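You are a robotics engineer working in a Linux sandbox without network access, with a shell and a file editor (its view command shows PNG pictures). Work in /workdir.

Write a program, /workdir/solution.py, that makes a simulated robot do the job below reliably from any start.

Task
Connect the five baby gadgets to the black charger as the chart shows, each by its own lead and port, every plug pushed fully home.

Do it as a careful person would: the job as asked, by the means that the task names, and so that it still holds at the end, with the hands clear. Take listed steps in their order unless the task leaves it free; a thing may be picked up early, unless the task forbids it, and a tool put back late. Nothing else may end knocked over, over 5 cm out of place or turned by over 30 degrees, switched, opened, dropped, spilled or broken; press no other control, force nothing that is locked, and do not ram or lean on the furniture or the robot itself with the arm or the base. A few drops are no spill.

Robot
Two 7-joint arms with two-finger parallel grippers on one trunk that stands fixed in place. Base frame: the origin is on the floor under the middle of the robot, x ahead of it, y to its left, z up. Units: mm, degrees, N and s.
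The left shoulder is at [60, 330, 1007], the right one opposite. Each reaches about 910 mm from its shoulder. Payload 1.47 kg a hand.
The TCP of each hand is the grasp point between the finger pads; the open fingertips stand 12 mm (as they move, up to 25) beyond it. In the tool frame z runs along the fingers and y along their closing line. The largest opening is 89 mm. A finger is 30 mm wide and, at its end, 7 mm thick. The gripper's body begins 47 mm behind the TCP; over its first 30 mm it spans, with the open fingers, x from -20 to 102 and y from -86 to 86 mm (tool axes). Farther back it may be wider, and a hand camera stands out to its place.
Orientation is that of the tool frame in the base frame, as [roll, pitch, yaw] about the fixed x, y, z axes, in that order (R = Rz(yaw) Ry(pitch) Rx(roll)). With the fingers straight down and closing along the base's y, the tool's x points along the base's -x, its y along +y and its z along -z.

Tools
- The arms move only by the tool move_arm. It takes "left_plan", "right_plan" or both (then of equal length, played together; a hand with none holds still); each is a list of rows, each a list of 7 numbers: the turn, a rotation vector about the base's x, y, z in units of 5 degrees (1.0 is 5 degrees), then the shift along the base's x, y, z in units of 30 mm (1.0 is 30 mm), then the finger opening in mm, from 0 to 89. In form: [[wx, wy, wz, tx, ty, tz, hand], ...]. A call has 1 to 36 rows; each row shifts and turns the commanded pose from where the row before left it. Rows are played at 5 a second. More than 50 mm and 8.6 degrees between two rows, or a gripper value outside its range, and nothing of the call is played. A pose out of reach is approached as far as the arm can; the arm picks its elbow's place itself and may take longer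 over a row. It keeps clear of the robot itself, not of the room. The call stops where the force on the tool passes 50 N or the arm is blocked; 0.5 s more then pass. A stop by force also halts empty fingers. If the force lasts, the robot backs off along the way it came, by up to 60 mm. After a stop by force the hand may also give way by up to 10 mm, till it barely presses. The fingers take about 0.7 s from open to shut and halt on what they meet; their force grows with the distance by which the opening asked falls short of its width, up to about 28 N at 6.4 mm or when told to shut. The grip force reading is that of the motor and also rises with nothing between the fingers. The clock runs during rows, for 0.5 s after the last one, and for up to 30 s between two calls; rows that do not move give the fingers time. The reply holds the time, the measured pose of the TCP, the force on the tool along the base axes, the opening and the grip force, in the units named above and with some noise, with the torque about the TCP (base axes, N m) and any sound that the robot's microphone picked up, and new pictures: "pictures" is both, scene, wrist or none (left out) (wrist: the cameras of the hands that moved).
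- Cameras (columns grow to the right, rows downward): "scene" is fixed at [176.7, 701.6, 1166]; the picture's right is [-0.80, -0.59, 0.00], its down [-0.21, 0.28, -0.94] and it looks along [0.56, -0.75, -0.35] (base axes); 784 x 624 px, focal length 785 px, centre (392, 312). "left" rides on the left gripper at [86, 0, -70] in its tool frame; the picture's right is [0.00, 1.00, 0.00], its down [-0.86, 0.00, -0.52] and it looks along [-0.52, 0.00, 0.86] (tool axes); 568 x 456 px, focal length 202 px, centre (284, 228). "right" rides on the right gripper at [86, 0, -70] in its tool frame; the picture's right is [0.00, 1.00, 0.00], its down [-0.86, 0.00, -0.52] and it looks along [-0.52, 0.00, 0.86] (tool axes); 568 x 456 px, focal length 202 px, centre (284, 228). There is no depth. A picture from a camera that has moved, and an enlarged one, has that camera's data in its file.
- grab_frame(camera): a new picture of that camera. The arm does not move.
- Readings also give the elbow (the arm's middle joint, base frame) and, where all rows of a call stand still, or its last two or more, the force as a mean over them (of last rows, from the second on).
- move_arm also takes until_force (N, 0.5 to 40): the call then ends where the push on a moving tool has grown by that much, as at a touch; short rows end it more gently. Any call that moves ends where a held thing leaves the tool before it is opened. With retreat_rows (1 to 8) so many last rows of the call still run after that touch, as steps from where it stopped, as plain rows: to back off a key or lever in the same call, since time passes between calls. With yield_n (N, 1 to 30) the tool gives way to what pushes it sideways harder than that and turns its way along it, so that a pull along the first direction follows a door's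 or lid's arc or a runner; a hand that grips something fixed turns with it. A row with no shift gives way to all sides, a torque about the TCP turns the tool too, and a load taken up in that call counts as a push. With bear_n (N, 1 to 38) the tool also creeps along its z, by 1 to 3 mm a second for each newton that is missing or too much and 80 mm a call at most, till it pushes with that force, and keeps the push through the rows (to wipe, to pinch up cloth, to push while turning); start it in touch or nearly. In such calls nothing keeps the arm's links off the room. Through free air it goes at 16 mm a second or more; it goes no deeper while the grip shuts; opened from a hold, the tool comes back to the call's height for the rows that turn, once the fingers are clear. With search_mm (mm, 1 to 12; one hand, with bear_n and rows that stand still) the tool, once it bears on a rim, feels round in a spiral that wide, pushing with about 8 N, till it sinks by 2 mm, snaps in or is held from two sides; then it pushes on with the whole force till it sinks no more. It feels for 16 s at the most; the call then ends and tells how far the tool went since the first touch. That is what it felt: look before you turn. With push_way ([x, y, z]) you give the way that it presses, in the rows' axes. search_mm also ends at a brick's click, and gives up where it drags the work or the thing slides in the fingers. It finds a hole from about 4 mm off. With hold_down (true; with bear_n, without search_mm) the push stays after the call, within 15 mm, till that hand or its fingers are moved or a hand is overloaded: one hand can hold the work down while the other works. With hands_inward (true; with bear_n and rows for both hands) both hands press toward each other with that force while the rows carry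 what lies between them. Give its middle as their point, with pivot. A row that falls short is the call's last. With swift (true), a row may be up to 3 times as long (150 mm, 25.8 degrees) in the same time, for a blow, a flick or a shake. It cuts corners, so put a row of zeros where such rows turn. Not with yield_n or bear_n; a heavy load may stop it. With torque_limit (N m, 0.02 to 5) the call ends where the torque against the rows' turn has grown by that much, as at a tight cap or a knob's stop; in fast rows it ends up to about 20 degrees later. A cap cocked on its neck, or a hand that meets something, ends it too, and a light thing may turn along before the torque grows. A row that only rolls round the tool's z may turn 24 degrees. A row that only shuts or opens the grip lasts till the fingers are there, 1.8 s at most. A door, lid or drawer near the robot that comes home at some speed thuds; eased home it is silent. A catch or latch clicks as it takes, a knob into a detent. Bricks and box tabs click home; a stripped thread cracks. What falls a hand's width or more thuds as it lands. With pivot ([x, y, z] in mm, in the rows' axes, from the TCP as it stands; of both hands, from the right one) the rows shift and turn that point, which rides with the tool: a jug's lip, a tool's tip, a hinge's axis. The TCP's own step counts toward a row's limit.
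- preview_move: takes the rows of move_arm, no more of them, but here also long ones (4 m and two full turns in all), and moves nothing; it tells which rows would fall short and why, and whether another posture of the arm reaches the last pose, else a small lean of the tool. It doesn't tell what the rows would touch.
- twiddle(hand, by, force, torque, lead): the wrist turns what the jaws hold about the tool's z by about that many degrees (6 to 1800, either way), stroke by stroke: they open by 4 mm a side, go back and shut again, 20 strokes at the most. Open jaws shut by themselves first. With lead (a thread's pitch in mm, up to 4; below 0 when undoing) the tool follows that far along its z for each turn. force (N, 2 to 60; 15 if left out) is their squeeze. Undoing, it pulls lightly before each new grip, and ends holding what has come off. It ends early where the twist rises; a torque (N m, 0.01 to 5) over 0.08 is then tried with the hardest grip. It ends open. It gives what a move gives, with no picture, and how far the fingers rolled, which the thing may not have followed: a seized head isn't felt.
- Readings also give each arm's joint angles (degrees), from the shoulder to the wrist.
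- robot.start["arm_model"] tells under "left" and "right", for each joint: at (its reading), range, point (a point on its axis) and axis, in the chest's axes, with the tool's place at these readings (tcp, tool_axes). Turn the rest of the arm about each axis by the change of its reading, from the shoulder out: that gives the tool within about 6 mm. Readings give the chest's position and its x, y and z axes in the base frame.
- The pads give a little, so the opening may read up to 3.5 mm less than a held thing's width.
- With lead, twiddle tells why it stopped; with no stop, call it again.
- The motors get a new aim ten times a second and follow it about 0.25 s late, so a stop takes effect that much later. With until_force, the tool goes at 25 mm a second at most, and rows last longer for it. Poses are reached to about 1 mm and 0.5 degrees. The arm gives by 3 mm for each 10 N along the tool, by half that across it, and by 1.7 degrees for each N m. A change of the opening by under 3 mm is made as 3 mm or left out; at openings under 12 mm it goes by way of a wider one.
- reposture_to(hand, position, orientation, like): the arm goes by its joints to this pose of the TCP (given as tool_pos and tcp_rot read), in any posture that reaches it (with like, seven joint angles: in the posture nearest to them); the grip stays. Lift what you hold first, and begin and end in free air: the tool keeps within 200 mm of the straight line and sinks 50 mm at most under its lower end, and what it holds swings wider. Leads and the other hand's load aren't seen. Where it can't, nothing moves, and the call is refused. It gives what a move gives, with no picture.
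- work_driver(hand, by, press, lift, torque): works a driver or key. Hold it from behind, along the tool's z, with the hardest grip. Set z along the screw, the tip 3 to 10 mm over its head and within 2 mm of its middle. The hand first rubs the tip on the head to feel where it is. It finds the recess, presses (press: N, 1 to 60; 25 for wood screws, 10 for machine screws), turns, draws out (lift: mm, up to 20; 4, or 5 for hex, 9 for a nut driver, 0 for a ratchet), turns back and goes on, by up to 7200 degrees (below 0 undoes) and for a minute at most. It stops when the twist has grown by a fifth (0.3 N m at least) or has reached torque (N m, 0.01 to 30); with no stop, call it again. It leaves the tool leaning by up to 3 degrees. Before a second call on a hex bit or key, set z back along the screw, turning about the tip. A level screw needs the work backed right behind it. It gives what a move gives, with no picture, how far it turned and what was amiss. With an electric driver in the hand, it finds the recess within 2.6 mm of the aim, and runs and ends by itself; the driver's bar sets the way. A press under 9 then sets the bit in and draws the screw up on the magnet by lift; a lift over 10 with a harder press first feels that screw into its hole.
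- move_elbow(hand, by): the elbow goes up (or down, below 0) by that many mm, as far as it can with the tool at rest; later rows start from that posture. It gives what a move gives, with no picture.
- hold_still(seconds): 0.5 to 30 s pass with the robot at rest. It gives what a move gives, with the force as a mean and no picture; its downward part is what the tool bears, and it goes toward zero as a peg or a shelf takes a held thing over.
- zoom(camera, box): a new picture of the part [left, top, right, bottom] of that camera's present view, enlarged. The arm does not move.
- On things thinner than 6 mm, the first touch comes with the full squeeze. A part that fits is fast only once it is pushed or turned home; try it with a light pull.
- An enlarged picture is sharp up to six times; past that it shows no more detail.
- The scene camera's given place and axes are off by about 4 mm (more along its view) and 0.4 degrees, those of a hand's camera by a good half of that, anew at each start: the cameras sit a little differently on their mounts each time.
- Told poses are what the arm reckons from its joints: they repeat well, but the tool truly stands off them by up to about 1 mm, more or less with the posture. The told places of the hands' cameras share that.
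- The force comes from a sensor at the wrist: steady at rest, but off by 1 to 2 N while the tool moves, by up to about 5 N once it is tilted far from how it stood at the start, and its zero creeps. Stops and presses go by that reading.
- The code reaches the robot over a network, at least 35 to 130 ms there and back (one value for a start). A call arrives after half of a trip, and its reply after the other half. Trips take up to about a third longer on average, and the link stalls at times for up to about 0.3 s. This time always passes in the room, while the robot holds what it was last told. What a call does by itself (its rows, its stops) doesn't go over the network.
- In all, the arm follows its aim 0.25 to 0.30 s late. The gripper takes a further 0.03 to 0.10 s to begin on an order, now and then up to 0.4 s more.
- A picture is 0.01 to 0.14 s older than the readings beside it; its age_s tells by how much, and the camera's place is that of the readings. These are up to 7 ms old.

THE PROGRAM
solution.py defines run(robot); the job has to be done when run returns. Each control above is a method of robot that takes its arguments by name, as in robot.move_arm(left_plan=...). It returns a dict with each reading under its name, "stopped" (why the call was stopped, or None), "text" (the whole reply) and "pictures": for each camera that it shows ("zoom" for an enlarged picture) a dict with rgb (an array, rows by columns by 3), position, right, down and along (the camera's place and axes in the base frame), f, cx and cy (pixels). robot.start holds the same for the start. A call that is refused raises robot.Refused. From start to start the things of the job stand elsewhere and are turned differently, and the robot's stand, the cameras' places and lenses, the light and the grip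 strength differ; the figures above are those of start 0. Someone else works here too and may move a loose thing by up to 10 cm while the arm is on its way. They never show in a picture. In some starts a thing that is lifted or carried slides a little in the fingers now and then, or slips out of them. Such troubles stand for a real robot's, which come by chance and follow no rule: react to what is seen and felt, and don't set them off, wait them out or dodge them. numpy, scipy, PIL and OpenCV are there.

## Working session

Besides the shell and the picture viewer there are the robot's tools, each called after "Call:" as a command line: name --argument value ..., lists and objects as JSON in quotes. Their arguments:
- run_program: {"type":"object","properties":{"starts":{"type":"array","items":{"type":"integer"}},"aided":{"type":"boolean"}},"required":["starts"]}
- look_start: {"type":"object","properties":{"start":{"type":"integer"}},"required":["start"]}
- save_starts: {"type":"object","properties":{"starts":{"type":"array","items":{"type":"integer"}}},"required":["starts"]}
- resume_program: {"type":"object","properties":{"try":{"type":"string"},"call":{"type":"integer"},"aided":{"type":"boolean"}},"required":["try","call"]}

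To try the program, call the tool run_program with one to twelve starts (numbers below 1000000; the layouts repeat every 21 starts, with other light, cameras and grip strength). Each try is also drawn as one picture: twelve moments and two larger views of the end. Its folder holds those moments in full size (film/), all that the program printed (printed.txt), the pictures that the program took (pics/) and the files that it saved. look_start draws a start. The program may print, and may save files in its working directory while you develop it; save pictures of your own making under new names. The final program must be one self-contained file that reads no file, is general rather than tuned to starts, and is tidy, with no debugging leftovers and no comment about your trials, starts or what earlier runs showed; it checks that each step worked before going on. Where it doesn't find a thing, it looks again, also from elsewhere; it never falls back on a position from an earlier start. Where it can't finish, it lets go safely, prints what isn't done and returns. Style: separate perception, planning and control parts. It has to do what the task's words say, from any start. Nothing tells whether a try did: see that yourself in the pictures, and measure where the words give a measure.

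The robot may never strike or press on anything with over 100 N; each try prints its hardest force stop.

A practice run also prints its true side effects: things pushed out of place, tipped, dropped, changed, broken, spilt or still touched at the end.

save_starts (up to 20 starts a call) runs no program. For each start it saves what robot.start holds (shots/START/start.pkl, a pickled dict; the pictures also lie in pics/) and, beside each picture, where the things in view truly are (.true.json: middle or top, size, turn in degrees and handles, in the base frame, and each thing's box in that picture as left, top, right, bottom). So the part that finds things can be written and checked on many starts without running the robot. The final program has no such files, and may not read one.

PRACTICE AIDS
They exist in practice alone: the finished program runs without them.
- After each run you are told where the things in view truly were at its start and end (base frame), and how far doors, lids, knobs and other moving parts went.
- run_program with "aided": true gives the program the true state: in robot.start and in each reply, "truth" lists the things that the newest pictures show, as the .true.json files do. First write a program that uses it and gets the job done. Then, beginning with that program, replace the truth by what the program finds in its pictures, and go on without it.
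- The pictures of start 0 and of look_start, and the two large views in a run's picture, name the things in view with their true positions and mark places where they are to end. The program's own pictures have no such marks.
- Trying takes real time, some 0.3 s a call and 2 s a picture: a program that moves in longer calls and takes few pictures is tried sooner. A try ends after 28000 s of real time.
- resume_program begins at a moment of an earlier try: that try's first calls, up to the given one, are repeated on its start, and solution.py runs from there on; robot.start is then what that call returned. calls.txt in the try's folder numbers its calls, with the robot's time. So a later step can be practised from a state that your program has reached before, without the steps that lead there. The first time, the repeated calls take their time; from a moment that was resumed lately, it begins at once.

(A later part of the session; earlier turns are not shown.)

```bash
cd /workdir && cat src/p5_job.py
```

```text
# ---------------------------------------------------------------------------------------------
# The job
# ---------------------------------------------------------------------------------------------

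MOST_TRIES = 10
MOST_BROKEN_ROUNDS = 8
# What the perception may raise on a picture that doesn't show the expected things.
UNREADABLE_PICTURE = (ValueError, IndexError, cv2.error)


@dataclass
class Route:
    """The arm for a plug, the whole turns that it adds to each yaw, about where it takes hold, where it can
    lay the plug down, and whether it can also take the plug all the way into its socket."""
    arm: Arm
    turn: float
    grasp_pose: np.ndarray
    stage: np.ndarray
    direct: bool


class Job:
    def __init__(self, robot):
        self.arms = {1: Arm(robot, "left"), -1: Arm(robot, "right")}
        self.table = None
        self.bench = None
        self.leads = []
        self.row_in_doubt = False
        self.setbacks = 0
        self.attempted = None

    @property
    def connections(self):
        return [end for lead in self.leads for end in lead.ends]

    @property
    def empty_sockets(self):
        taken = [connection.socket for connection in self.connections if connection.home]
        return [socket for socket in self.bench.sockets if socket not in taken]

    # Moving the hands about

    def lookout(self, side, y=None):
        y = self.bench.middle + side * 250 if y is None else y
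        return np.array([self.bench.face(y) - 50, y, self.bench.table + 230, 0, -5, 0])

    def place_hands(self, poses, settle=0):
        """Brings the hands of {side: pose} to these poses in free air, however their yaw is wound."""
        goals = {}
        for side, pose in poses.items():
            arm = self.arms[side]
            goal = shifted(pose, yaw=unwrap(pose[3], arm.pose[3]) - pose[3])
            goals[arm] = goal if strain(side, goal) < 0.6 else np.array(pose, float)
        for arm in move_together(goals, settle):
            if not arm.reposture(poses[arm.side]):
                raise Setback(f"the {arm.name} hand can't reach its lookout")

    def untwist_arms(self):
        """Brings an arm that has wound itself into an awkward posture back to the plain one."""
        rests = {side: shifted(self.lookout(side), x=-110, z=40) for side in self.arms}
        for side, arm in self.arms.items():
            if arm.is_contorted:
                self.place_hands(rests)
                arm.reposture(rests[side])

    def make_room(self, arm, poses):
        """Moves the other hand out of the way of these poses."""
        other = self.arms[-arm.side]
        nearest = max(other.side * transform(frame(*pose), (0, 0, up))[1] for pose in poses for up in (0, 200))
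        if other.side * other.pose[1] < nearest + 290:
            self.place_hands({other.side: self.lookout(other.side, other.side * (nearest + 300))})

    def choose_arm(self, paths):
        """An arm that can follow one of the paths, and that path with its yaw wound to suit the arm."""
        for side, path in ways_to_reach(paths)[:6]:
            self.make_room(self.arms[side], path)
            if can_follow({self.arms[side]: path}):
                return self.arms[side], path
        raise OutOfReach("neither arm reaches it")

    def set_down(self, arm, play=26):
        """Lays what a hand grips on the table, clear of the sockets, and opens the fingers by play.

        With less play a plug that its bent cord turns would wedge between them.
        """
        back = shifted(arm.pose, x=min(self.bench.face(arm.pose[1]) - 75 - arm.pose[0], 0))
        height = hand_hull(back, arm.width)[:, 2].min() - self.bench.table
        arm.feel(back, force=HARDEST_TUG, pace=SLOW)
        arm.feel(shifted(arm.pose, z=1 - height), force=3, pace=SLOW)
        arm.grip(arm.width + play)

    def withdraw(self, arm):
        """Takes a hand up and away from the things on the table, empty, and opens it."""
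        if arm.opening == 0:
            self.set_down(arm)
        if arm.pose[2] < self.bench.table + 150:
            clear = pose_of(frame(*arm.pose) @ frame(z=25), arm.pose[3])
            clear = raised(clear, max(self.bench.table + 75 - clear[2], 0))
            back = min(self.bench.face(clear[1]) - 70, clear[0])
            arm.move(clear, pace=CAREFUL, within=40)
            arm.move(np.array([back, clear[1], self.bench.table + 170, clear[3], 5, 0]), within=np.inf)
        arm.opening = WIDE_OPEN

    # Getting to know the table

    def get_bearings(self):
        """Checks the cameras against the fingers and finds the height of the table."""
        height = min(arm.robot.start[f"{arm.name}_tool_pos"][2] for arm in self.arms.values()) - 40
        unchecked = list(self.arms.values())
        for ahead, aside in ((550, 210), (510, 150), (590, 270), (550, 100)):
            poses = {side: np.array([ahead, side * aside, height, 0, -20, 0]) for side in self.arms}
            for side, arm in self.arms.items():
                arm.reposture(poses[side])
            self.place_hands(poses, settle=1)
            for arm in list(unchecked):
                arm.correction = np.eye(4)
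                view = arm.look(transform(frame(*arm.pose), (0, 0, 5)), 2.25)
                correction = camera_correction(view, arm.width)
                note("correction", arm.name, None if correction is None else pose_of(correction)); dump("cal", view=view, op=arm.read("grip_width"))  #DEV
                if correction is not None:
                    arm.correction = correction
                    unchecked.remove(arm)
            table = table_height(*(arm.look() for arm in self.arms.values()))
            note("table", table)  #DEV
            if table is not None and not unchecked:
                return table
        raise Setback("the leads or the fingers could not be made out")

    def row_scans(self, table, ahead, middle):
        """Gives the empty sockets that are seen along the row, each time from other places."""
        for back, shift in ((0, 0), (35, 40), (-25, -40), (70, -20)):
            views = []
            for step in (-140, 0, 140):
                self.place_hands({side: (ahead - 115 - back, middle + shift + side * 210 + step, table + 190, 0, 12, 0)
                                  for side in self.arms}, settle=1)
                views += [arm.look((ahead, arm.pose[1], table + 10), 2.0) for arm in self.arms.values()]
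            sockets = find_sockets(views, table)
            note("sockets", *[(k.kind[0], k.position.round(1).tolist()) for k in sockets]); dump("row", views=views, table=table)  #DEV
            yield sockets
            if sockets:
                ahead = np.median([socket.position[0] for socket in sockets])

    def find_row(self, table):
        for sockets in self.row_scans(table, ahead=690, middle=0):
            if sockets:
                x, _, z = np.median([socket.position for socket in sockets], axis=0)
                bench = Bench(z - SOCKET_HEIGHT, [socket for socket in sockets if abs(socket.position[0] - x) < 40
                                                  and abs(socket.position[2] - z) < 3])
                if len(bench.ports) == len(bench.gadgets) == len(LEAD_COLOURS):
                    return bench
        raise Setback("not all sockets were found")

    def update_row(self):
        """Measures the empty sockets anew."""
        bench = self.bench
        self.untwist_arms()
        for found in self.row_scans(bench.table, bench.line[1], bench.middle):
            if bench.relocate(self.empty_sockets, found):
                return
        raise Setback("not all sockets were found again")

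    def seat(self, position):
        """Slides a gadget, or the charger, back till it stands square against the rail."""
        x, y, _ = position
        arm = self.arms[1 if y > 0 else -1]
        before = np.array([x - 42, y, self.bench.table + 49, unwrap(0, arm.pose[3]), 25, 0])
        above = shifted(before, x=-25, z=45)
        self.make_room(arm, [before])
        arm.move(shifted(above, z=max(arm.pose[2] - above[2] - 60, 0)), above, before, opening=40)
        arm.feel(shifted(before, x=150), force=16, pace=CREEP)
        note("  seat", position, arm.pose, arm.read("ft_force"))  #DEV
        arm.move(shifted(arm.pose, x=-12), above)

    def square_row(self, sockets):
        """Seats the things that these sockets belong to, and again any that still stand out."""
        bench = self.bench
        for _ in range(3):
            things = [socket for socket in bench.gadgets if socket in sockets and socket in self.empty_sockets]
            if any(port in sockets for port in bench.ports):
                middle_first = [bench.ports[index] for index in (2, 1, 3, 0, 4)]
                things += [port for port in middle_first if port in self.empty_sockets][:1]
            if not things:
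                return
            self.untwist_arms()
            for side, arm in self.arms.items():
                for socket in sorted(things, key=lambda socket: abs(socket.position[1])):
                    if (socket.position[1] > 0) == (side > 0):
                        self.seat(socket.position)
                self.withdraw(arm)
            self.update_row()
            sockets = bench.standing_out

    def read_leads(self):
        arm, bench = self.arms[1], self.bench
        y = bench.ports[2].position[1]
        for aside, up, tilt in ((130, 350, 45), (70, 330, 42), (20, 310, 48)):
            pose = np.array([bench.face(y) - 75, y + aside, bench.table + up, 0, tilt, 0])
            self.make_room(arm, [pose])
            self.place_hands({1: pose})
            view = arm.look((bench.face(y) + 190, y, bench.table + 220), 2.0)
            dump("chart", view=view)  #DEV
            chart = read_chart(view)
            leads = chart and assign_sockets(chart, bench)
            if leads:
                return leads
        raise Setback("the chart could not be read")

    def survey(self):
        """Maps the leads on the table, from other places after each setback."""
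        bench = self.bench
        aside, back = ((0, 0), (50, 20), (-50, -10))[self.setbacks % 3]
        self.untwist_arms()
        self.place_hands({side: shifted(self.lookout(side), x=-back, y=aside) for side in self.arms})
        views = [arm.look((bench.face(arm.pose[1]) - 120, arm.pose[1] + half, bench.table), 2.4)
                 for arm in self.arms.values() for half in (-150, 150)]
        face = bench.face(bench.middle)
        dump("survey", views=views, bench=bench, leads=self.leads)  #DEV
        return TableMap(views, bench.table, (face - 260, bench.middle - 560), (face - 4, bench.middle + 560))

    def look_down(self, arm, grasp_pose, point):
        """Maps the table round a point, from above the pose in which the hand is to take hold there."""
        over = raised(grasp_pose, 110)
        arm.move(shifted(over, z=60), over, opening=50, settle=1)
        high = np.minimum(point[:2] + 110, (self.bench.face(point[1]) - 3, np.inf))
        return TableMap([arm.look(point[:3], 2.8)], self.bench.table, point[:2] - 110, high)

    # Laying a lead out better

    def take(self, arm, planner, colour, grip, pose, widths):
        """Looks at a lead round a point, from above about that pose, and grips it as the planner says."""
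        self.attempted = grip
        near = self.look_down(arm, pose, np.append(grip, self.bench.table))
        grasp = planner(near, colour, grip, pose[3], self.bench)
        if grasp is None:
            dump("lost", views=near.views, plug=grip, colour=colour, bench=self.bench)  #DEV
            raise Setback("there is no place to take hold")
        arm.land(grasp, spare_cords=widths[0] > CORD_THICKNESS)
        arm.close(np.mean(widths))
        note("  took", arm.width)  #DEV
        if not widths[0] < arm.width < widths[1]:
            arm.grip(grasp.opening)
            raise Setback("the fingers are not closed on it alone")
        arm.press(raised(arm.pose, 5))

    def drag(self, drag, table_map):
        """Takes a lead by its cord and shifts it over the table."""
        bench, colour = self.bench, drag.lead.colour
        self.attempted = drag.grip
        grasps = [plan_cord_grasp(table_map, colour, drag.grip, heading, bench) for heading in (0, 180)]
        poses = [grasp.pose for grasp in grasps if grasp]
        arm, (_, pose, _) = self.choose_arm([[raised(pose, 170), pose, drag_goal(pose, drag.shift, bench)]
                                             for pose in poses])
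        note("pick", "Drag", colour, arm.name, drag.grip, drag.shift, pose)  #DEV
        self.take(arm, plan_cord_grasp, colour, drag.grip, pose, (0.5, CORD_THICKNESS + 2))
        carry({arm: [drag_goal(arm.pose, (0, 0), bench), drag_goal(arm.pose, drag.shift, bench)]})
        self.set_down(arm, play=12)

    def lift(self, lift, table_map):
        """Takes a lead by both plugs, with the cameras turned outward, and lays it down elsewhere."""
        bench, colour, arms = self.bench, lift.lead.colour, list(self.arms.values())
        note("pick", "Hoist", colour, "both", lift.grips.ravel(), lift.goals.ravel(), lift.slant, np.linalg.norm(np.diff(lift.goals, axis=0)) - np.linalg.norm(np.diff(lift.grips, axis=0)))  #DEV
        poses = []
        for arm, grip in zip(arms, lift.grips):
            self.attempted = grip
            grasp = plan_lifting_grasp(table_map, colour, grip, 270 * arm.side, bench)
            if grasp is None:
                raise Setback("there is no place to take hold")
            poses.append(grasp.pose)
        if not can_follow({arm: [raised(pose, 170), pose, *path]
                           for arm, pose, path in zip(arms, poses, lifting_paths(poses, lift, bench))}):
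            raise OutOfReach("the hands can't lift it together")
        if move_together({arm: raised(pose, 170) for arm, pose in zip(arms, poses)}):
            raise Setback("the hands did not get above it")
        for arm, grip, pose in zip(arms, lift.grips, poses):
            self.take(arm, plan_lifting_grasp, colour, grip, pose, (PLUG_THICKNESS - 2, PLUG_WIDTH["large"] + 3))
        carry(dict(zip(arms, lifting_paths([arm.pose for arm in arms], lift, bench))))
        dump("lifted", views=[arm.look() for arm in arms])  #DEV
        for arm in arms:
            self.set_down(arm, play=12)

    def roll_over(self, plug):
        """Lays a plug that stands on its side on its broad face."""
        arm, (high, start, *rolling, resting) = self.choose_arm(rolling_paths(plug, self.bench))
        note("  roll", arm.name, start, resting)  #DEV
        arm.move(high, raised(start, 30), opening=PLUG_THICKNESS + 12)
        if arm.feel(start, force=3, pace=SLOW):
            raise Setback("the fingers came down on something")
        arm.grip(0)
        if abs(arm.width - PLUG_THICKNESS) > 2:
            note("  width", arm.width)  #DEV
            raise Setback("the fingers are not closed on the plug alone")
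        for pose in rolling:
            if arm.feel(pose, force=8, pace=CAREFUL):
                note("  roll stopped", arm.pose, arm.read("ft_force"), arm.reply["stopped"])  #DEV
                break
            dump("roll", view=arm.look())  #DEV
        arm.feel(resting, force=3, pace=CREEP)
        # The lower finger stays where it is as the hand opens, and is then drawn from under the plug.
        _, across, up = frame(*arm.pose)[:3, :3].T
        opened = shifted(arm.pose, *(4.5 * np.sign(across[2]) * across))
        arm.opening = PLUG_THICKNESS + 8
        arm.press(opened, opened, opened, shifted(opened, *(30 * up[:2]), 3))

    # Making a connection

    def inspect(self, arm, lead, plug, grasp_pose):
        """Looks at a plug from above and from close by; gives its shape, its pose and a map round it."""
        near = self.look_down(arm, grasp_pose, plug)
        sighting, views = near.plug_near(lead.colour, plug), list(near.views)
        if sighting is None:
            dump("lost", views=near.views, plug=plug, colour=lead.colour, bench=self.bench)  #DEV
            raise Setback("it is no longer where it was")
        sighting.pose[3] = unwrap(sighting.pose[3], plug[3], 180)
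        sizes = [end.size for end in lead.ends if not end.home]
        shape, plug, support = fit_lying_plug(views, sighting, sizes)
        over = plan_grasp(plug, shape.width, grasp_pose[4], self.bench)
        if over is not None:
            arm.move(raised(over.pose, 30), opening=over.opening + 8, settle=2)
            views.append(arm.look(plug[:3], 5.0))
            shape, plug, support = fit_lying_plug(views, sighting, sizes)
        dump("lying", views=views, sighting=sighting, bench=self.bench, shape=shape, plug=plug)  #DEV
        if support < 0.35:
            raise Setback("it can't be made out")
        if lies_across(views[-1], lead.colour, shape, plug):
            raise Setback("another lead lies on it")
        return shape, plug, near

    def close_on(self, arm, colour, shape, plug, opening):
        """Grips the plug between the fingers, once more if it doesn't sit where it should."""
        height = arm.pose[2]
        for last in (False, False, True):
            arm.close(shape.width)
            view = arm.look(transform(frame(*arm.pose), (0, 0, -FINGER_REACH)), 5.0)
            hold = Hold(arm, colour, shape, pose_of(np.linalg.inv(view.hand) @ frame(*plug)))
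            hold.measure(view)
            if last or 2.5 < hold.sticks_out < 8:
                return hold
            note("  regrip", hold.sticks_out)  #DEV
            plug = hold.plug
            arm.press(shifted(arm.pose, z=height - arm.pose[2]), pace=CREEP)
            arm.grip(opening)
            arm.press(advanced(arm.pose, hold.sticks_out - PLUG_STICKS_OUT), pace=CREEP)

    def lay_down(self, hold, pose):
        """Carries a held plug to where it is to lie with that pose, and lets go."""
        note("  lay down", pose)  #DEV
        goal = hold.hand_for(frame(*shifted(pose, z=20)), pose[3])
        carry({hold.arm: carry_path(hold.arm.pose, goal, self.bench)})
        self.set_down(hold.arm)

    def plug_in(self, hold, connection, turn):
        """Carries a held plug to its socket, pushes it home and lets go; False if it must be gripped anew."""
        arm, bench, socket = hold.arm, self.bench, connection.socket
        tip = TIP_LENGTH[socket.kind]

        def hand_at(position, gap):
            return hold.hand_for(plug_in_socket(position, bench.yaw, tip + gap), turn)

        carry({arm: carry_path(arm.pose, hand_at(socket.position, STAND_OFF), bench)})
        for _ in range(2):
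            arm.move(hand_at(socket.position, STAND_OFF), pace=SLOW, settle=2, within=4)
            view = arm.look(0.6 * hold.plug[:3] + 0.4 * socket.position, 4.6)
            if not (hold.measure(view) and hold.is_sound):
                return False
            position = refine_socket(view, socket, bench.yaw)
            if position is None:
                break
            bench.slide(socket, position[1])
            insertion = Insertion(hold, tip)
            for gap in (14, 5):
                arm.move(hand_at(position, gap), pace=SLOW, within=4)
            note("  aim", hand_at(position, 0)[0] % 100, arm.measured(turn) - hand_at(position, 5)); mark("before push")  #DEV
            if insertion.run():
                connection.home, connection.snapped = True, arm.heard_snap
                arm.grip(hold.shape.width + 8)
                return True
            dump("missed", view=arm.look(position, 6))  #DEV
            arm.press(shifted(arm.pose, x=-20))
        note("PRINT socket missed")  #DEV
        self.row_in_doubt = True
        return False

    def choose_route(self, lead, connection, plug, forecast):
        """How a lying plug is best taken to its socket, or else to a stage on the way there."""
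        tilts = GRASP_TILTS[connection.size] + (UTMOST_TILT,) * (connection.detours > 1)
        grasps = [plan_grasp(plug, PLUG_WIDTH[connection.size], tilt, self.bench) for tilt in tilts]
        grasps = [grasp for grasp in grasps if grasp]
        if not grasps:
            raise Setback("there is no room for the fingers")
        retreat = forecast.regripping_pose(lead, connection, plug)
        ways = [(connecting_path(plug, grasp, connection.socket, self.bench), retreat, True) for grasp in grasps]
        ways += [(moving_path(plug, grasps[0], [frame(*stage)], self.bench), stage, False)
                 for stage in forecast.staging_poses(lead, connection, plug)]
        for path, stage, direct in ways:
            try:
                arm, wound = self.choose_arm([path])
            except OutOfReach:
                continue
            turn = wound[1][3] - path[1][3]
            return Route(arm, turn, wound[1], shifted(stage, yaw=turn), direct)
        raise OutOfReach("neither arm reaches it")

    def connect(self, lead, connection, sighting, forecast):
        """One try at a plug: it ends at home, or lying on the table for the next try."""
        plug = np.array([*sighting.pose[:3], unwound_yaw(lead, connection, sighting.pose[3]), 0, 0])
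        route = self.choose_route(lead, connection, plug, forecast)
        arm = route.arm
        note("pick", connection, arm.name, route.turn, "" if route.direct else "MOVE", "tilt", route.grasp_pose[4])  #DEV
        connection.detours += not route.direct
        if not (route.direct or lead.is_tied) and connection.detours == 1:
            # Changing hands is safer with the other end plugged in, so the order is weighed once more.
            return
        shape, plug, near = self.inspect(arm, lead, shifted(plug, yaw=route.turn), route.grasp_pose)
        if shape.on_side and not (connection.socket.kind == "round" and lead.other(connection).home):
            self.withdraw(arm)
            self.roll_over(plug)
            return
        lead.known_sizes.append((plug[:2], shape.size))
        if shape.size != connection.size:
            note("PRINT other one")  #DEV
            return
        grasp = plan_grasp(plug, shape.width, route.grasp_pose[4], self.bench, *other_leads(near, lead.colour))
        if grasp is None:
            raise Setback("there is no room for the fingers")
        arm.land(grasp, spare_cords=True)
        hold = self.close_on(arm, lead.colour, shape, plug, grasp.opening)
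        arm.press(advanced(arm.pose, -10, 5), raised(advanced(arm.pose, -10), 22))
        if not (route.direct and hold.is_sound and self.plug_in(hold, connection, route.turn)):
            self.lay_down(hold, route.stage)
            lead.known_sizes.append((route.stage[:2], shape.size))

    # The whole

    def prepare(self):
        self.table = self.table or self.get_bearings()
        if self.bench is None:
            self.bench = self.find_row(self.table)
            self.row_in_doubt = True
            self.square_row(self.bench.sockets)
            self.row_in_doubt = False
        self.leads = self.read_leads()

    def act(self, table_map, sightings, places):
        """Does what is best done next, and remembers where that fails."""
        forecast = Forecast(self.leads, places, table_map, self.bench)
        action = forecast.next_action()
        lead = next((lead for lead in self.leads if action in lead.ends), None) or action.lead
        try:
            if isinstance(action, Connection):
                action.tries += 1
                self.attempted = places[action]
                if action not in sightings:
                    raise Setback("its plug is not to be seen")
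                self.connect(lead, action, sightings[action], forecast)
            else:
                lead.moves += 1
                (self.lift if isinstance(action, Lift) else self.drag)(action, table_map)
        except Setback as setback:
            self.setbacks += 1
            self.row_in_doubt |= isinstance(setback, Caught)
            lead.bad_places.append(self.attempted)
            print(f"{lead}: {setback}")

    def clear_hands(self):
        for arm in self.arms.values() if self.bench else ():
            self.withdraw(arm)

    def round(self):
        """Surveys the table and does one thing; tells whether there was anything left to try."""
        self.clear_hands()
        if not self.leads:
            self.prepare()
        checkpoint(self)  #DEV
        if self.row_in_doubt:
            self.row_in_doubt = False
            self.update_row()
            self.square_row(self.bench.standing_out)
        table_map = self.survey()
        sightings = {end: seen for lead in self.leads for end, seen in match_plugs(lead, table_map).items()}
        note("survey", *[f"{c.size[0]}{c.colour[0]}{s.pose[[0, 1, 3]].round().astype(int).tolist()}{s.breadth:.0f}" for c, s in sightings.items()])  #DEV
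        if all(end.home or end.tries >= MOST_TRIES for end in self.connections):
            return False
        places = {end: place for lead in self.leads for end, place in plug_places(lead, sightings, table_map).items()
                  if end.tries < MOST_TRIES}
        if not places:
            raise Setback("the loose leads are not to be seen")
        self.act(table_map, sightings, places)
        return True

    def work(self):
        for _ in range(MOST_BROKEN_ROUNDS):
            try:
                while self.round():
                    pass
                return
            except (Setback, *UNREADABLE_PICTURE) as setback:
                self.setbacks += 1
                if not isinstance(setback, Setback): note(_tb.format_exc())  #DEV
                print(setback)

    def finish(self):
        """Leaves the hands empty and clear, and tells what isn't done."""
        try:
            self.clear_hands()
        except Setback as setback:
            print(setback)
        undone = [str(end) for end in self.connections if not (end.home and end.snapped)]
        if self.leads and not undone:
            print("All ten plugs are home.")
        else:
            print("Not pushed home: " + (", ".join(undone) or "all plugs"))


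def run(robot):
    job = Job(robot)
    restore(job)  #DEV
    job.work()
    job.finish()
```

```bash
cd /workdir && sed -n 1,400p src/p3_planning.py
```

```text
# ---------------------------------------------------------------------------------------------
# Planning: what goes where, and in which order
# ---------------------------------------------------------------------------------------------

SHOULDER = np.array([60.0, 330.0])
WRIST_BEHIND_HAND = 245.0
WRIST_REACH = 715.0
CHARGER_HEIGHT = 74.0
GADGET_HEIGHT = 165.0
# A depth is a distance in front of the row of sockets.
TABLE_DEPTH = 200.0
HANGING_DEPTH = 80.0
STAGING_DEPTH = 120.0
BEND_DEPTH = 130.0
LEAST_HAND_GAP = 220.0
MOST_MOVES = 9


@dataclass(eq=False)
class Connection:
    """One plug and the socket that it belongs in; a detour is a try at which no one arm could take it there."""
    colour: str
    size: str
    socket: Socket
    home: bool = False
    snapped: bool = False
    tries: int = 0
    detours: int = 0

    def __str__(self):
        return f"{self.size} {self.colour} plug"

    @property
    def seat(self):
        """Where the middle of the plug is once it is home."""
        return self.socket.position - (PLUG_LENGTH / 2, 0, 0)


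@dataclass(eq=False)
class Lead:
    """A lead with its two connections, the places at which taking hold of it has failed, and
    (place, size) of the plugs that have been looked at closely."""
    colour: str
    ends: tuple
    length: float = 250.0
    moves: int = 0
    bad_places: list = field(default_factory=list)
    known_sizes: list = field(default_factory=list)

    def __str__(self):
        return f"{self.colour} lead"

    def other(self, end):
        return self.ends[self.ends[0] is end]

    @property
    def is_tied(self):
        return any(end.home for end in self.ends)

    @property
    def tether(self):
        """How far the loose plug can lie from the bend of the cord that leaves the other one's socket."""
        return np.sqrt((self.length - 57) ** 2 - (BEND_DEPTH - PLUG_LENGTH / 2) ** 2)

    def loop(self):
        """How the cord will lie once both plugs are home."""
        first, last = (end.seat[:2] for end in self.ends)
        share = np.linspace(0, 1, 80)[:, None]
        weights = (1 - share) ** (3, 2, 1, 0) * share ** (0, 1, 2, 3) * (1, 3, 3, 1)
        bows = [weights @ [first, first - (out, 0), last - (out, 0), last] for out in range(100, 260, 10)]
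        return min(bows, key=lambda bow: abs(np.linalg.norm(np.diff(bow, axis=0), axis=1).sum() + 8 - self.length))


@dataclass
class Bench:
    """The table's height and the row of sockets, from the robot's left to its right."""
    table: float
    sockets: list

    @property
    def ports(self):
        return [socket for socket in self.sockets if socket.kind == "port"]

    @property
    def gadgets(self):
        return [socket for socket in self.sockets if socket.kind != "port"]

    @property
    def middle(self):
        return (self.sockets[0].position[1] + self.sockets[-1].position[1]) / 2

    @property
    def line(self):
        """Slope and offset of the line along which most of the fronts stand."""
        x, y, _ = np.transpose([socket.position for socket in self.gadgets])
        slope = np.median([(x[i] - x[k]) / (y[i] - y[k]) for i in range(len(x)) for k in range(i)])
        return slope, np.median(x - slope * y)

    @property
    def yaw(self):
        return -np.degrees(np.arctan(self.line[0]))

    @property
    def standing_out(self):
        return [socket for socket in self.sockets
                if np.polyval(self.line, socket.position[1]) - socket.position[0] > 2.5]

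    def slide(self, socket, y):
        """Takes over that a socket has moved along the row, and with a port the whole charger."""
        shift = (0, y - socket.position[1], 0)
        for moved in self.ports if socket.kind == "port" else [socket]:
            moved.position = moved.position + shift

    def relocate(self, sockets, found):
        """Takes over what was found for these sockets; tells whether each of them was among it."""
        def mismatch(old, new):
            x, y, z = new.position - old.position
            return x ** 2 + y ** 2 + 1e6 * (abs(z) > 4 or (old.kind == "port") != (new.kind == "port"))

        costs = np.array([[mismatch(old, new) for new in found] for old in sockets])
        rows, columns = linear_sum_assignment(costs.reshape(len(sockets), len(found)))
        if len(rows) < len(sockets) or np.any(costs[rows, columns] > 120 ** 2):
            return False
        shifts = [found[column].position - old.position for old, column in zip(sockets, columns) if old.kind == "port"]
        # The ports move as one; if they seem not to, one has been taken for another.
        if shifts and np.ptp(shifts, axis=0)[1] > PORT_PITCH / 2:
            return False
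        for port in self.ports if shifts else ():
            port.position = port.position + np.mean(shifts, axis=0)
        for old, column in zip(sockets, columns):
            old.position, old.kind, old.label = found[column].position, found[column].kind, found[column].label
        return True

    def face(self, y):
        """How far ahead the fronts of the gadgets stand."""
        x, ys, _ = np.transpose([socket.position for socket in self.sockets[::-1]])
        return np.interp(y, ys, x)

    def depth(self, points):
        return self.face(points[..., 1]) - points[..., 0]

    def clearance(self, points):
        """The least distance by which points stay in front of the gadgets or above them."""
        over_charger = np.abs(points[:, 1] - self.ports[2].position[1]) < 3 * PORT_PITCH - 6
        top = self.table + np.where(over_charger, CHARGER_HEIGHT, GADGET_HEIGHT)
        return np.maximum(self.depth(points), points[:, 2] - top).min()


def assign_sockets(chart, bench):
    """The leads with the sockets that the chart gives them; None if its names can't be told apart."""
    likeness = np.array([[word_likeness(word, socket.label) for socket in bench.gadgets] for _, word in chart])
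    rows, columns = linear_sum_assignment(-likeness)
    note("likeness", columns, (100 * likeness[rows, columns]).round())  #DEV
    if np.sort(likeness[rows, columns])[1] < 0.6:
        return None
    return [Lead(colour, (Connection(colour, "large", port), Connection(colour, "small", bench.gadgets[column])))
            for (colour, _), port, column in zip(chart, bench.ports, columns)]


def match_plugs(lead, table_map):
    """{open connection: sighting} for a lead's loose plugs; reopens a connection whose plug has come out."""
    seen = [sighting for sighting in table_map.plugs(lead.colour)
            if not any(end.home and table_map.shadows(sighting, end.seat) for end in lead.ends)]
    for end in lead.ends:
        if end.home and not table_map.shows(lead.colour, end.seat): note("  not seen at home", end)  #DEV
        if end.home and len(seen) > sum(not e.home for e in lead.ends) and not table_map.shows(lead.colour, end.seat):
            distances = [np.linalg.norm(sighting.pose[:2] - end.seat[:2]) for sighting in seen]
            # A plug that has snapped in takes its gadget along sooner than it comes out.
            end.home = end.snapped and min(distances) < 80
            if end.home:
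                del seen[np.argmin(distances)]
    waiting = [end for end in lead.ends if not end.home]

    def mismatch(end, sighting):
        sizes = [size for place, size in lead.known_sizes if np.linalg.norm(place - sighting.pose[:2]) < 15]
        width = PLUG_WIDTH[sizes[-1]] if sizes else sighting.breadth - 0.5
        return (width - PLUG_WIDTH[end.size]) ** 2 + 0.005 * abs(sighting.pose[1] - end.seat[1])

    costs = np.array([[mismatch(end, sighting) for sighting in seen] for end in waiting], float)
    matched = {waiting[row]: seen[column]
               for row, column in zip(*linear_sum_assignment(costs.reshape(len(waiting), len(seen))))}
    if len(matched) == 2:
        first, second = (sighting.pose[:2] for sighting in matched.values())
        lead.length = max(lead.length, np.linalg.norm(first - second))
    return matched


def plug_places(lead, sightings, table_map):
    """Where a lead's loose plugs lie. One that is hidden is put at the far end of its cord, a bad place."""
    places = {end: sightings[end].pose[:2] for end in lead.ends if end in sightings}
    cord = table_map.points(lead.colour)
    for end in lead.ends:
        if not end.home and end not in places and len(cord):
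            other = lead.other(end)
            places[end] = cord[np.linalg.norm(cord - places.get(other, other.seat[:2]), axis=1).argmax()]
            lead.bad_places.append(places[end])
            note("  hidden", end, places[end])  #DEV
    return places


def nearness(places, points, margin):
    """1 for places within the margin of any of the points, and 0 for those well beyond it."""
    if len(points) == 0:
        return np.zeros(places.shape[:-1])
    return np.exp(-(np.maximum(cKDTree(points).query(places)[0] - margin, 0) / 11) ** 2)


def ramp(value, start, width):
    return np.maximum((value - start) / width, 0)


def overreach(side, places):
    """The trouble of places that are far from an arm's shoulder."""
    return ramp(np.linalg.norm(places - SHOULDER * [1, side], axis=-1), WRIST_REACH - 40, 15)


def hanging_leg(connection):
    """Points under the part of a plugged-in cord that doesn't rest on the table."""
    return connection.socket.position[:2] - np.outer(np.arange(0, HANGING_DEPTH, 5), (1, 0))


def bend(connection):
    return connection.socket.position[:2] - (BEND_DEPTH, 0)


@dataclass
class Obstacle:
    """A lead as it is in the way of the others: (points, margin, weight) parts, and its loop if closed."""
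    parts: list
    loop: np.ndarray = None

    def crowding(self, places):
        return np.max([weight * nearness(places, points, margin) for points, margin, weight in self.parts], axis=0)

    def encloses(self, places):
        x, y = self.loop[np.argsort(self.loop[:, 1])].T
        return places[..., 0] > np.interp(places[..., 1], y, x, left=np.inf, right=np.inf) - 6

    def snag(self, places, anchors, goal):
        """How badly a cord from places to anchors, lying under the loop, would wrap it on the way to goal."""
        if self.loop is None:
            return 0.0
        cords = np.linspace(places, anchors + 0 * places, 16)
        doubled_back = (cords[..., 1] - goal[1]) * np.sign(places[:, 1] - goal[1])
        passed = self.encloses(cords) & (np.abs(cords[..., 1] - goal[1]) < np.abs(places[:, 1] - goal[1]) + 1)
        return np.minimum(ramp(np.max(doubled_back * passed, axis=0), 10, 60), 1.2)


class Layings:
    """Many ways at once of laying down a straight lead that runs along y: each turns and shifts it."""

    def __init__(self, centres, slants):
        self.centres = centres
        self.rotations = Rotation.from_euler("z", slants[:, None], degrees=True).as_matrix()[:, :2, :2]

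    def laid(self, points):
        return np.einsum("nij,...j->...ni", self.rotations, points) + self.centres

    def origins(self, places):
        return np.einsum("nji,nj->ni", self.rotations, places - self.centres)


@dataclass
class LaidObstacle(Obstacle):
    """A straight lead as it is in the way after each of the layings."""
    layings: Layings = None

    def crowding(self, places):
        return super().crowding(self.layings.origins(places))


@dataclass(eq=False)
class Drag:
    """Taking a lead by its cord, at grip, and shifting it over the table."""
    lead: Lead
    grip: np.ndarray
    shift: np.ndarray


@dataclass(eq=False)
class Lift:
    """Taking a lead by its plugs, at grips, with the left and the right hand, and laying them at goals."""
    lead: Lead
    grips: np.ndarray
    goals: np.ndarray
    slant: float


class Forecast:
    """Finds the order of the leads in which they hook, bury and snag one another least.

    places holds where the plug of each open connection lies. A trouble of 1 is about a failed try.
    """

    def __init__(self, leads, places, table_map, bench):
        self.places, self.table_map, self.bench = places, table_map, bench
        self.open = [lead for lead in leads if any(end in places for end in lead.ends)]
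        self.now = {lead: self.as_it_lies(lead) for lead in leads}
        self.closed = {lead: Obstacle([(lead.loop(), 16, 1.0), *((hanging_leg(end), 20, 1.5) for end in lead.ends)],
                                      lead.loop()) for lead in self.open}
        self.crossings = {(upper, lower): 1.0 for lower in self.open for colour in table_map.lying_on(lower.colour)
                          for upper in leads if upper.colour == colour}
        self.troubles = {lead: self.trouble(lead, self.loose_places(lead), self.now, self.crossings)
                         for lead in self.open}

    def loose_places(self, lead):
        return {end: self.places[end][None] for end in lead.ends if end in self.places}

    def as_it_lies(self, lead):
        home = [end for end in lead.ends if end.home]
        cord = self.table_map.points(lead.colour)
        cord = cord[self.bench.depth(cord) > HANGING_DEPTH - 20] if len(home) == 2 else cord
        parts = [(cord, 14, 1.0) if home else (cord, 11, 0.35),
                 ([self.places[end] for end in lead.ends if end in self.places], 25, 1.0),
                 *((hanging_leg(end), 20, 1.5) for end in home)]
        return Obstacle(parts, lead.loop() if len(home) == 2 else None)

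    def remoteness(self, places):
        """The trouble of places at the table's edge or too far aside for the cameras."""
        return (ramp(self.bench.depth(places), TABLE_DEPTH - 15, 15)
                + ramp(np.abs(places[..., 1] - self.bench.middle), 470, 40))

    def awkwardness(self, lead, places):
        """The trouble of taking hold at places, whatever the other leads do."""
        depth = self.bench.depth(places)
        return (np.minimum(ramp(-depth, -44, 12), 1.5) + ramp(-depth, -64, 150) + self.remoteness(places)
                + sum(0.7 * nearness(places, [bad], 12) for bad in lead.bad_places))

    def entanglement(self, lead, other, crossings):
        """The trouble of moving a lead along the table while it lies under the other one, or on it."""
        return (2.0 * (other in self.open) * crossings.get((other, lead), 0)
                + 0.7 * (not lead.is_tied) * crossings.get((lead, other), 0))

    def trouble(self, lead, places, now, crossings):
        """For candidate places of a lead's loose plugs: a function that, given the leads that are closed
        before it, tells the trouble of beginning with either end."""
        others = [other for other in now if other is not lead]
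        own, by_other = {}, {}
        for first, place in places.items():
            second = lead.other(first)
            picks = [(first, place, places.get(second, bend(second)))]
            own[first] = 0.0
            if second in places:
                offset = places[second] - bend(first)
                distance = np.linalg.norm(offset, axis=1)
                trailed = bend(first) + offset * np.minimum(lead.tether / distance, 1)[:, None]
                picks.append((second, trailed, bend(first)))
                # A slack cord pushes the loose plug about, and a taut one trails it past the others.
                own[first] = (np.minimum(ramp(lead.tether - distance, 25, 110), 0.7)
                              + ramp(distance, lead.tether, 1000) + 0.3 * (first.detours > 0))
            own[first] += sum(self.awkwardness(lead, at) for _, at, _ in picks)
            for other in others:
                loose, closed = (
                    sum(obstacle.crowding(at) + obstacle.snag(at, anchor, end.seat) for end, at, anchor in picks)
                    for obstacle in (now[other], self.closed.get(other, now[other])))
                by_other[first, other] = loose + self.entanglement(lead, other, crossings), closed
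        delay = 0.3 * lead.is_tied
        return lambda before: {first: own[first] + delay * len(before)
                               + sum(by_other[first, other][other in before] for other in others) for first in places}

    def totals(self, troubles):
        """The trouble in all for each order of the open leads."""
        @cache
        def least(lead, before):
            return reduce(np.minimum, troubles[lead](before).values())

        return {order: sum(least(lead, frozenset(order[:index])) for index, lead in enumerate(order))
                for order in permutations(self.open)}

    def best_drag(self, lead):
        """The drag of a lead that leaves the least trouble in all, its own included, and that trouble."""
        loose = [end for end in lead.ends if end in self.places]
        cord = self.table_map.points(lead.colour)
        cord = cord[np.unique(cord // 16, axis=0, return_index=True)[1]]
        to_plug = cKDTree([self.places[end] for end in loose]).query(cord)[0]
        cord = cord[(to_plug > 40) & (to_plug < 190)]
        if len(cord) == 0:
            return None, np.inf
        steps = np.array([(x, y) for x in range(-90, 91, 15) for y in range(-200, 201, 20) if np.hypot(x, y) > 25])
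        grips, shifts = np.repeat(cord, len(steps), axis=0), np.tile(steps, (len(cord), 1))
        goals = grips + shifts
        others = {other: obstacle for other, obstacle in self.now.items() if other is not lead}
        legs = [point for other in self.now for end in other.ends if end.home for point in hanging_leg(end)]
        effort = (0.55 + 0.2 * lead.moves + 0.001 * np.linalg.norm(shifts, axis=1) + self.awkwardness(lead, grips)
                  + self.awkwardness(lead, goals) + 1.5 * nearness(np.linspace(grips, goals, 8), legs, 20).max(axis=0)
                  + ramp(-self.bench.depth(grips), -56, 12))
        for other, obstacle in others.items():
            effort += (2 * obstacle.crowding(grips) + 0.5 * obstacle.crowding(goals)
                       + 1.5 * nearness(grips, self.table_map.points(other.colour), 4)
                       + self.entanglement(lead, other, self.crossings))
        places = {}
        for end in lead.ends:
            if end in loose:
                piece = np.linalg.norm(self.places[end] - grips, axis=1)
                offset = self.places[end] - goals
                distance = np.maximum(np.linalg.norm(offset, axis=1), 1)
                trailed = goals + offset * np.minimum(piece / distance, 1)[:, None]
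                # A short piece of cord is stiff enough to push its plug along; a long one may bow.
                pushed = self.places[end] + shifts
                places[end] = np.where(piece[:, None] < 90, pushed, trailed)
```

```bash
cd /workdir && sed -n 401,660p src/p3_planning.py
```

```text
                effort += (piece >= 90) * ramp(piece - distance, 30, 120) + self.remoteness(places[end])
                effort += 0.5 * np.minimum(self.remoteness(pushed), 1)
                effort += 0.5 * sum(obstacle.crowding(places[end]) for obstacle in others.values())
            elif end.home:
                piece = lead.length - np.linalg.norm(self.places[loose[0]] - grips, axis=1)
                effort += ramp(np.linalg.norm(goals - end.seat[:2], axis=1) - piece, -70, 15)
        crossings = {pair: 1.0 for pair in self.crossings if lead not in pair}
        troubles = {**self.troubles, lead: self.trouble(lead, places, self.now, crossings)}
        totals = effort + reduce(np.minimum, self.totals(troubles).values())
        best = totals.argmin()
        return Drag(lead, grips[best], shifts[best]), totals[best]

    def best_lift(self, lead):
        """As best_drag, for lifting a lead that is loose at both ends, with nothing on it, and laying it straight."""
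        if not all(end in self.places for end in lead.ends) or any(lower is lead for _, lower in self.crossings):
            return None, np.inf
        ends = sorted(lead.ends, key=lambda end: -self.places[end][1])
        grips = np.array([self.places[end] for end in ends])
        length = np.linalg.norm(grips[0] - grips[1]) + np.clip(self.table_map.slack(lead.colour, *grips) - 1.5, 0, 30)
        straight = np.linspace((0, length / 2), (0, -length / 2), 60)
        depths, ys, slants = (part.ravel() for part in np.meshgrid(
            np.arange(70, TABLE_DEPTH - 10, 8), self.bench.middle + np.arange(-360, 361, 20),
            (0, 3, -3, 7, -7, 12, -12)))
        layings = Layings(np.column_stack([self.bench.face(ys) - depths, ys]), slants)
        cords = layings.laid(straight)
        others = [other for other in self.now if other is not lead]
        effort = (0.3 + 0.2 * lead.moves + 0.0003 * np.abs(ys - grips[:, 1].mean())
                  + ramp(grips[1, 1] - grips[0, 1], -LEAST_HAND_GAP, 10) + self.remoteness(cords - (10, 0)).max(axis=0))
        for side, grip, goal in zip((1, -1), grips[:, None], cords[[0, -1]]):
            effort += self.awkwardness(lead, grip) + overreach(side, grip) + overreach(side, goal)
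            effort += ramp(-self.bench.depth(goal), -72, 12)
            effort += sum(0.7 * self.now[other].crowding(grip) + 0.5 * self.now[other].crowding(goal)
                          for other in others)
        crossings = {pair: 1.0 for pair in self.crossings if lead not in pair}
        for other in others:
            crossings[lead, other] = nearness(cords[::2], self.table_map.points(other.colour), 7).max(axis=0)
            effort += 0.8 * crossings[lead, other]
        now = {**self.now, lead: LaidObstacle([(straight, 14, 0.35), (straight[[0, -1]], 25, 1.0)], layings=layings)}
        troubles = {other: self.trouble(other, self.loose_places(other), now, crossings) for other in self.open}
        troubles[lead] = self.trouble(lead, dict(zip(ends, cords[[0, -1]])), now, crossings)
        totals = effort + reduce(np.minimum, self.totals(troubles).values())
        best = totals.argmin()
        return Lift(lead, grips, cords[[0, -1], best], slants[best]), totals[best]

    def laying_pose(self, lead, connection, plug, way, turn):
        """A free place to lay a plug down, after these shares of the way and of the turn to its socket."""
        offsets = np.array([(ahead, aside) for ahead in range(-40, 51, 10) for aside in range(-60, 61, 10)])
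        springback = np.array([(0, 0), (0, 20), (0, -20), (15, 0), (-15, 0)])[:, None]
        y, yaw = plug[1] + way * (connection.seat[1] - plug[1]), (1 - turn) * plug[3]
        places = offsets + (self.bench.face(y) - STAGING_DEPTH, y)
        costs = 0.003 * np.linalg.norm(offsets, axis=1)
        # The cord of a plug that points ahead bows out behind it, which takes slack and room on the table.
        bow = max(1 - abs(yaw) / 90, 0)
        if lead.is_tied:
            reach = np.linalg.norm(places - bend(lead.other(connection)), axis=1)
            costs += ramp(reach + 70 * bow, lead.tether - 25, 20) + ramp(self.bench.depth(places), 140, 40)
        else:
            costs += ramp(self.bench.depth(places) + 105 * bow, TABLE_DEPTH - 30, 15)
        for obstacle in (obstacle for other, obstacle in self.now.items() if other is not lead):
            costs += obstacle.crowding(places + springback).mean(axis=0)
            if obstacle.loop is not None:
                costs += 0.6 * obstacle.encloses(places)
        return np.array([*places[costs.argmin()], plug[2], yaw, 0, 0])

    def staging_poses(self, lead, connection, plug):
        """Where a plug can be laid down for the other arm, the most useful first."""
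        turns = (1, 0.6, 0.3, 0) if lead.is_tied or abs(connection.seat[1] - plug[1]) < 150 else (0, 0.3, 0.6, 1)
        return [self.laying_pose(lead, connection, plug, way, turn)
                for way, turn in (*product([1], turns), (0.5, 0), (0.5, 0.6))]

    def regripping_pose(self, lead, connection, plug):
        """Where a plug that sits badly in the fingers is laid down: before its socket if its lead is tied,
        else about as it lay."""
        share = float(lead.is_tied)
        return self.laying_pose(lead, connection, plug, share, share)

    def next_action(self):
        """The connection to make next, or a drag or lift that is better done first."""
        totals = self.totals(self.troubles)
        order = min(totals, key=totals.get)
        note("order", totals[order], *[f"{lead.colour[0]}:" + "/".join(f"{e.size[0]}{v[0]:.1f}" for e, v in self.troubles[lead](order[:i]).items()) for i, lead in enumerate(order)], *[u.colour[0] + ">" + l.colour[0] for u, l in self.crossings])  #DEV
        first = self.troubles[order[0]](())
        options = [(min(first, key=first.get), totals[order][0])]
        options += [best(lead) for lead in self.open if lead.moves < MOST_MOVES
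                    for best in (self.best_lift, self.best_drag)]
        note("  options", *[f"{type(a).__name__[0]}{a.lead.colour[0]}{v:.2f}" for a, v in options[1:] if v < options[0][1] + 0.3])  #DEV
        return min(options, key=lambda option: option[1])[0]


# ---------------------------------------------------------------------------------------------
# Planning: grasps and paths
# ---------------------------------------------------------------------------------------------

# The hand leans back from the gadgets, which are taller than the charger. More tilt reaches farther but grips less.
GRASP_TILTS = {"large": (7.0, 12.0), "small": (12.0,)}
UTMOST_TILT = 17.0
PLUG_STICKS_OUT = 4.5
CARRY_HEIGHT = 82.0
LIFT_HEIGHT = 90.0
STAND_OFF = 30.0
# How far the arm aims beyond the plug's seat in a hard push.
PUSH_STRAIN = 20.0


@dataclass
class Grasp:
    pose: np.ndarray
    opening: float
    cost: float
    over_cord: bool


def raised(pose, by):
    """The pose, lifted the way that the hand leans sideways."""
    return shifted(pose, *(by * frame(yaw=pose[3], roll=pose[5])[:3, 2]))


def hand_hull(pose, opening):
    """The outermost points of a hand."""
    half = opening / 2
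    profile = [(15, half + 7, -FINGER_REACH), (15, half + 18, 20), (12, half + 28, 28), (12, half + 37, 35),
               (12, 0.5 * half + 50, 38), (12, 0.6 * half + 57, 41), (20, 53, 47), (20, 53, 110)]
    points = [(fore * x, side * y, z) for x, y, z in profile for fore in (1, -1) for side in (1, -1)]
    points += [(x, side * 20, z) for x, z in ((58, 80), (-108, 63)) for side in (1, -1)]
    return transform(frame(*pose), points)


def pose_around(plug, opening, tilt, lean, floor):
    """The hand's pose with the plug between its fingers and their lowest corner at floor."""
    front = transform(frame(tilt=tilt), (FINGER_HALF_WIDTH, 0, -FINGER_REACH))
    leaning = frame(*plug[:4], 0, lean)
    pose = pose_of(leaning @ frame(PLUG_LENGTH / 2 - PLUG_STICKS_OUT - front[0], 0, -front[2], tilt=tilt), plug[3])
    return raised(pose, (floor - hand_hull(pose, opening)[:, 2].min()) / leaning[2, 2])


def plan_grasp(thing, width, tilt, bench, cords=(), plugs=()):
    """The best way to put the fingers round a plug or a cord of that width; None if there is no room.

    cords and plugs are points on those of the other leads.
    """
    def under_fingers(points, opening):
        x, y = ((np.reshape(points, (-1, 2)) - thing[:2]) @ frame(yaw=thing[3])[:2, :2]).T
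        middle = PLUG_LENGTH / 2 - PLUG_STICKS_OUT - FINGER_HALF_WIDTH
        return np.sum((np.abs(x - middle) < FINGER_HALF_WIDTH + 1) & (np.abs(y) < opening / 2 + FINGER_THICKNESS + 1))

    options = []
    for lean in (0, 4, -4, 8, -8, 12, -12, 16, -16):
        for play in (12, 8, 5):
            opening = width + play + 6 * abs(np.sin(np.radians(lean)))
            pose = pose_around(thing, opening, tilt, lean, bench.table)
            if bench.clearance(hand_hull(pose, opening)) > 2.5 and under_fingers(plugs, opening) < 12:
                covered = under_fingers(cords, opening)
                cost = 0.5 * (abs(lean) + np.sqrt(covered) + under_fingers(plugs, opening)) + 0.2 * (12 - play)
                options.append(Grasp(pose, opening, cost, covered > 25))
    return min(options, key=lambda grasp: grasp.cost, default=None)


def other_leads(table_map, colour):
    """Points on the cords, and points on the plugs, of all leads but this one."""
    others = [other for other in LEAD_COLOURS if other != colour]
    plugs = [transform(frame(*plug.pose), (x, y, 0))[:2] for other in others for plug in table_map.plugs(other)
             for x in range(-14, 22) for y in np.arange(1 - plug.breadth / 2, plug.breadth / 2)]
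    return np.concatenate([table_map.points(other) for other in others]), plugs


def plan_cord_grasp(table_map, colour, point, heading, bench):
    """The grasp of a lead's bare cord next to a point, with about that yaw; None if there is none."""
    piece = table_map.cord_near(colour, point)
    if piece is None:
        return None
    cord = np.array([*piece[0], bench.table + CORD_THICKNESS / 2, unwrap(piece[1], heading, 180), 0, 0])
    return plan_grasp(cord, CORD_THICKNESS, 0, bench, *other_leads(table_map, colour))


def plan_lifting_grasp(table_map, colour, point, heading, bench):
    """The upright grasp of a lead's plug next to a point, with about that yaw; None if there is none."""
    seen = table_map.plug_near(colour, point)
    if seen is None:
        return None
    plug = np.array([*seen.pose[:3], unwrap(seen.pose[3], heading, 180), 0, 0])
    return plan_grasp(plug, seen.breadth, 0, bench, *other_leads(table_map, colour))


def drag_goal(pose, shift, bench):
    """The pose, shifted as far as the gadgets leave room, with the fingertips above the loose plugs."""
    goal = shifted(pose, *shift, PLUG_THICKNESS + 2)
    return shifted(goal, x=min(bench.clearance(hand_hull(goal, CORD_THICKNESS + 12)) - 3, 0))


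def lifting_paths(poses, lift, bench):
    """The ways of two hands, from the poses in which they hold a lead's plugs to just above their new places."""
    paths = []
    for pose, grip, goal in zip(poses, lift.grips, lift.goals):
        end = drag_goal(shifted(pose, yaw=unwrap(90 + lift.slant, pose[3], 180) - pose[3]), goal - grip, bench)
        paths.append([raised(pose, LIFT_HEIGHT), raised(end, LIFT_HEIGHT - end[2] + pose[2]), end])
    return paths


def rolling_paths(plug, bench):
    """The ways in which the fingertips can take a plug that stands on its side and lay it on its broad face."""
    def rolled(yaw, angle, height):
        start = pose_around(shifted(plug, yaw=yaw), PLUG_THICKNESS, 0, 0, bench.table + 7.5)
        hand = np.linalg.inv(frame(*plug[:4])) @ frame(*start)
        pose = pose_of(frame(*plug[:4], 0, angle) @ hand, start[3])
        return shifted(pose, z=bench.table + height - hand_hull(pose, PLUG_THICKNESS + 8)[:, 2].min())

    # It is turned farther than needed at first, so that the whole lead turns over with it.
    steps = ((0, 150), (0, 7.5), (0, 25), (45, 22), (80, 14), (54, 14), (54, -3))
    paths = [[rolled(yaw, way * angle, height) for angle, height in steps] for yaw in (0, 180) for way in (1, -1)]
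    return [path for path in paths if min(bench.clearance(hand_hull(pose, PLUG_THICKNESS + 12)) for pose in path) > 2.5]


def plug_in_socket(position, yaw, gap):
    """The frame of a plug that is lined up with a socket, with that gap before its body."""
    return frame(*position, yaw) @ frame(-PLUG_LENGTH / 2 - gap)


def unwound_yaw(lead, connection, yaw):
    """The plug's yaw, counted so that turning it to zero lays its cord in a plain bow."""
    return unwrap(yaw, 45 * np.sign(connection.seat[1] - lead.other(connection).seat[1]))


def strain(side, pose):
    """How hard an arm finds a pose: 0 where it is easy, about 1 and more at its limits."""
    wrist = transform(frame(*pose), (0, 0, WRIST_BEHIND_HAND))[:2] - SHOULDER * [1, side]
    last_joint = side * (pose[3] - np.degrees(np.arctan2(wrist[1], wrist[0]))) - 180
    return max(np.linalg.norm(wrist) - WRIST_REACH + 50, 0) / 50 + max(abs(last_joint) - 170, 0) / 40


def ways_to_reach(paths):
    """(side, path) for the paths with whole turns added to their yaw, the easiest first."""
    ways = [(side, [shifted(pose, yaw=turn) for pose in path])
            for path in paths for side in (1, -1) for turn in (-360, 0, 360)]
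    costs = [np.mean([strain(side, pose) - 3e-5 * side * pose[1] for pose in path]) for side, path in ways]
    return [ways[index] for index in np.argsort(costs, kind="stable") if costs[index] < 2]


def carry_path(start, goal, bench):
    """From near the table up, over what is plugged in already, and down to the goal."""
    def above(pose):
        return np.array([min(pose[0], bench.face(pose[1]) - 80), pose[1], bench.table + CARRY_HEIGHT, *pose[3:]])

    return [above(start), above(goal), goal]


def moving_path(plug, grasp, goals, bench):
    """Roughly the whole way of a hand, from high above a lying plug to where that plug has the goal frames."""
    hand = np.linalg.inv(frame(*plug)) @ frame(*grasp.pose)
    poses = [pose_of(goal @ hand, plug[3] / 2) for goal in goals]
    return [raised(grasp.pose, 170), grasp.pose, *carry_path(grasp.pose, poses[0], bench), *poses[1:]]


def connecting_path(plug, grasp, socket, bench):
    goals = [plug_in_socket(socket.position, bench.yaw, gap) for gap in (STAND_OFF + 10, -PUSH_STRAIN)]
    return moving_path(plug, grasp, goals, bench)
```

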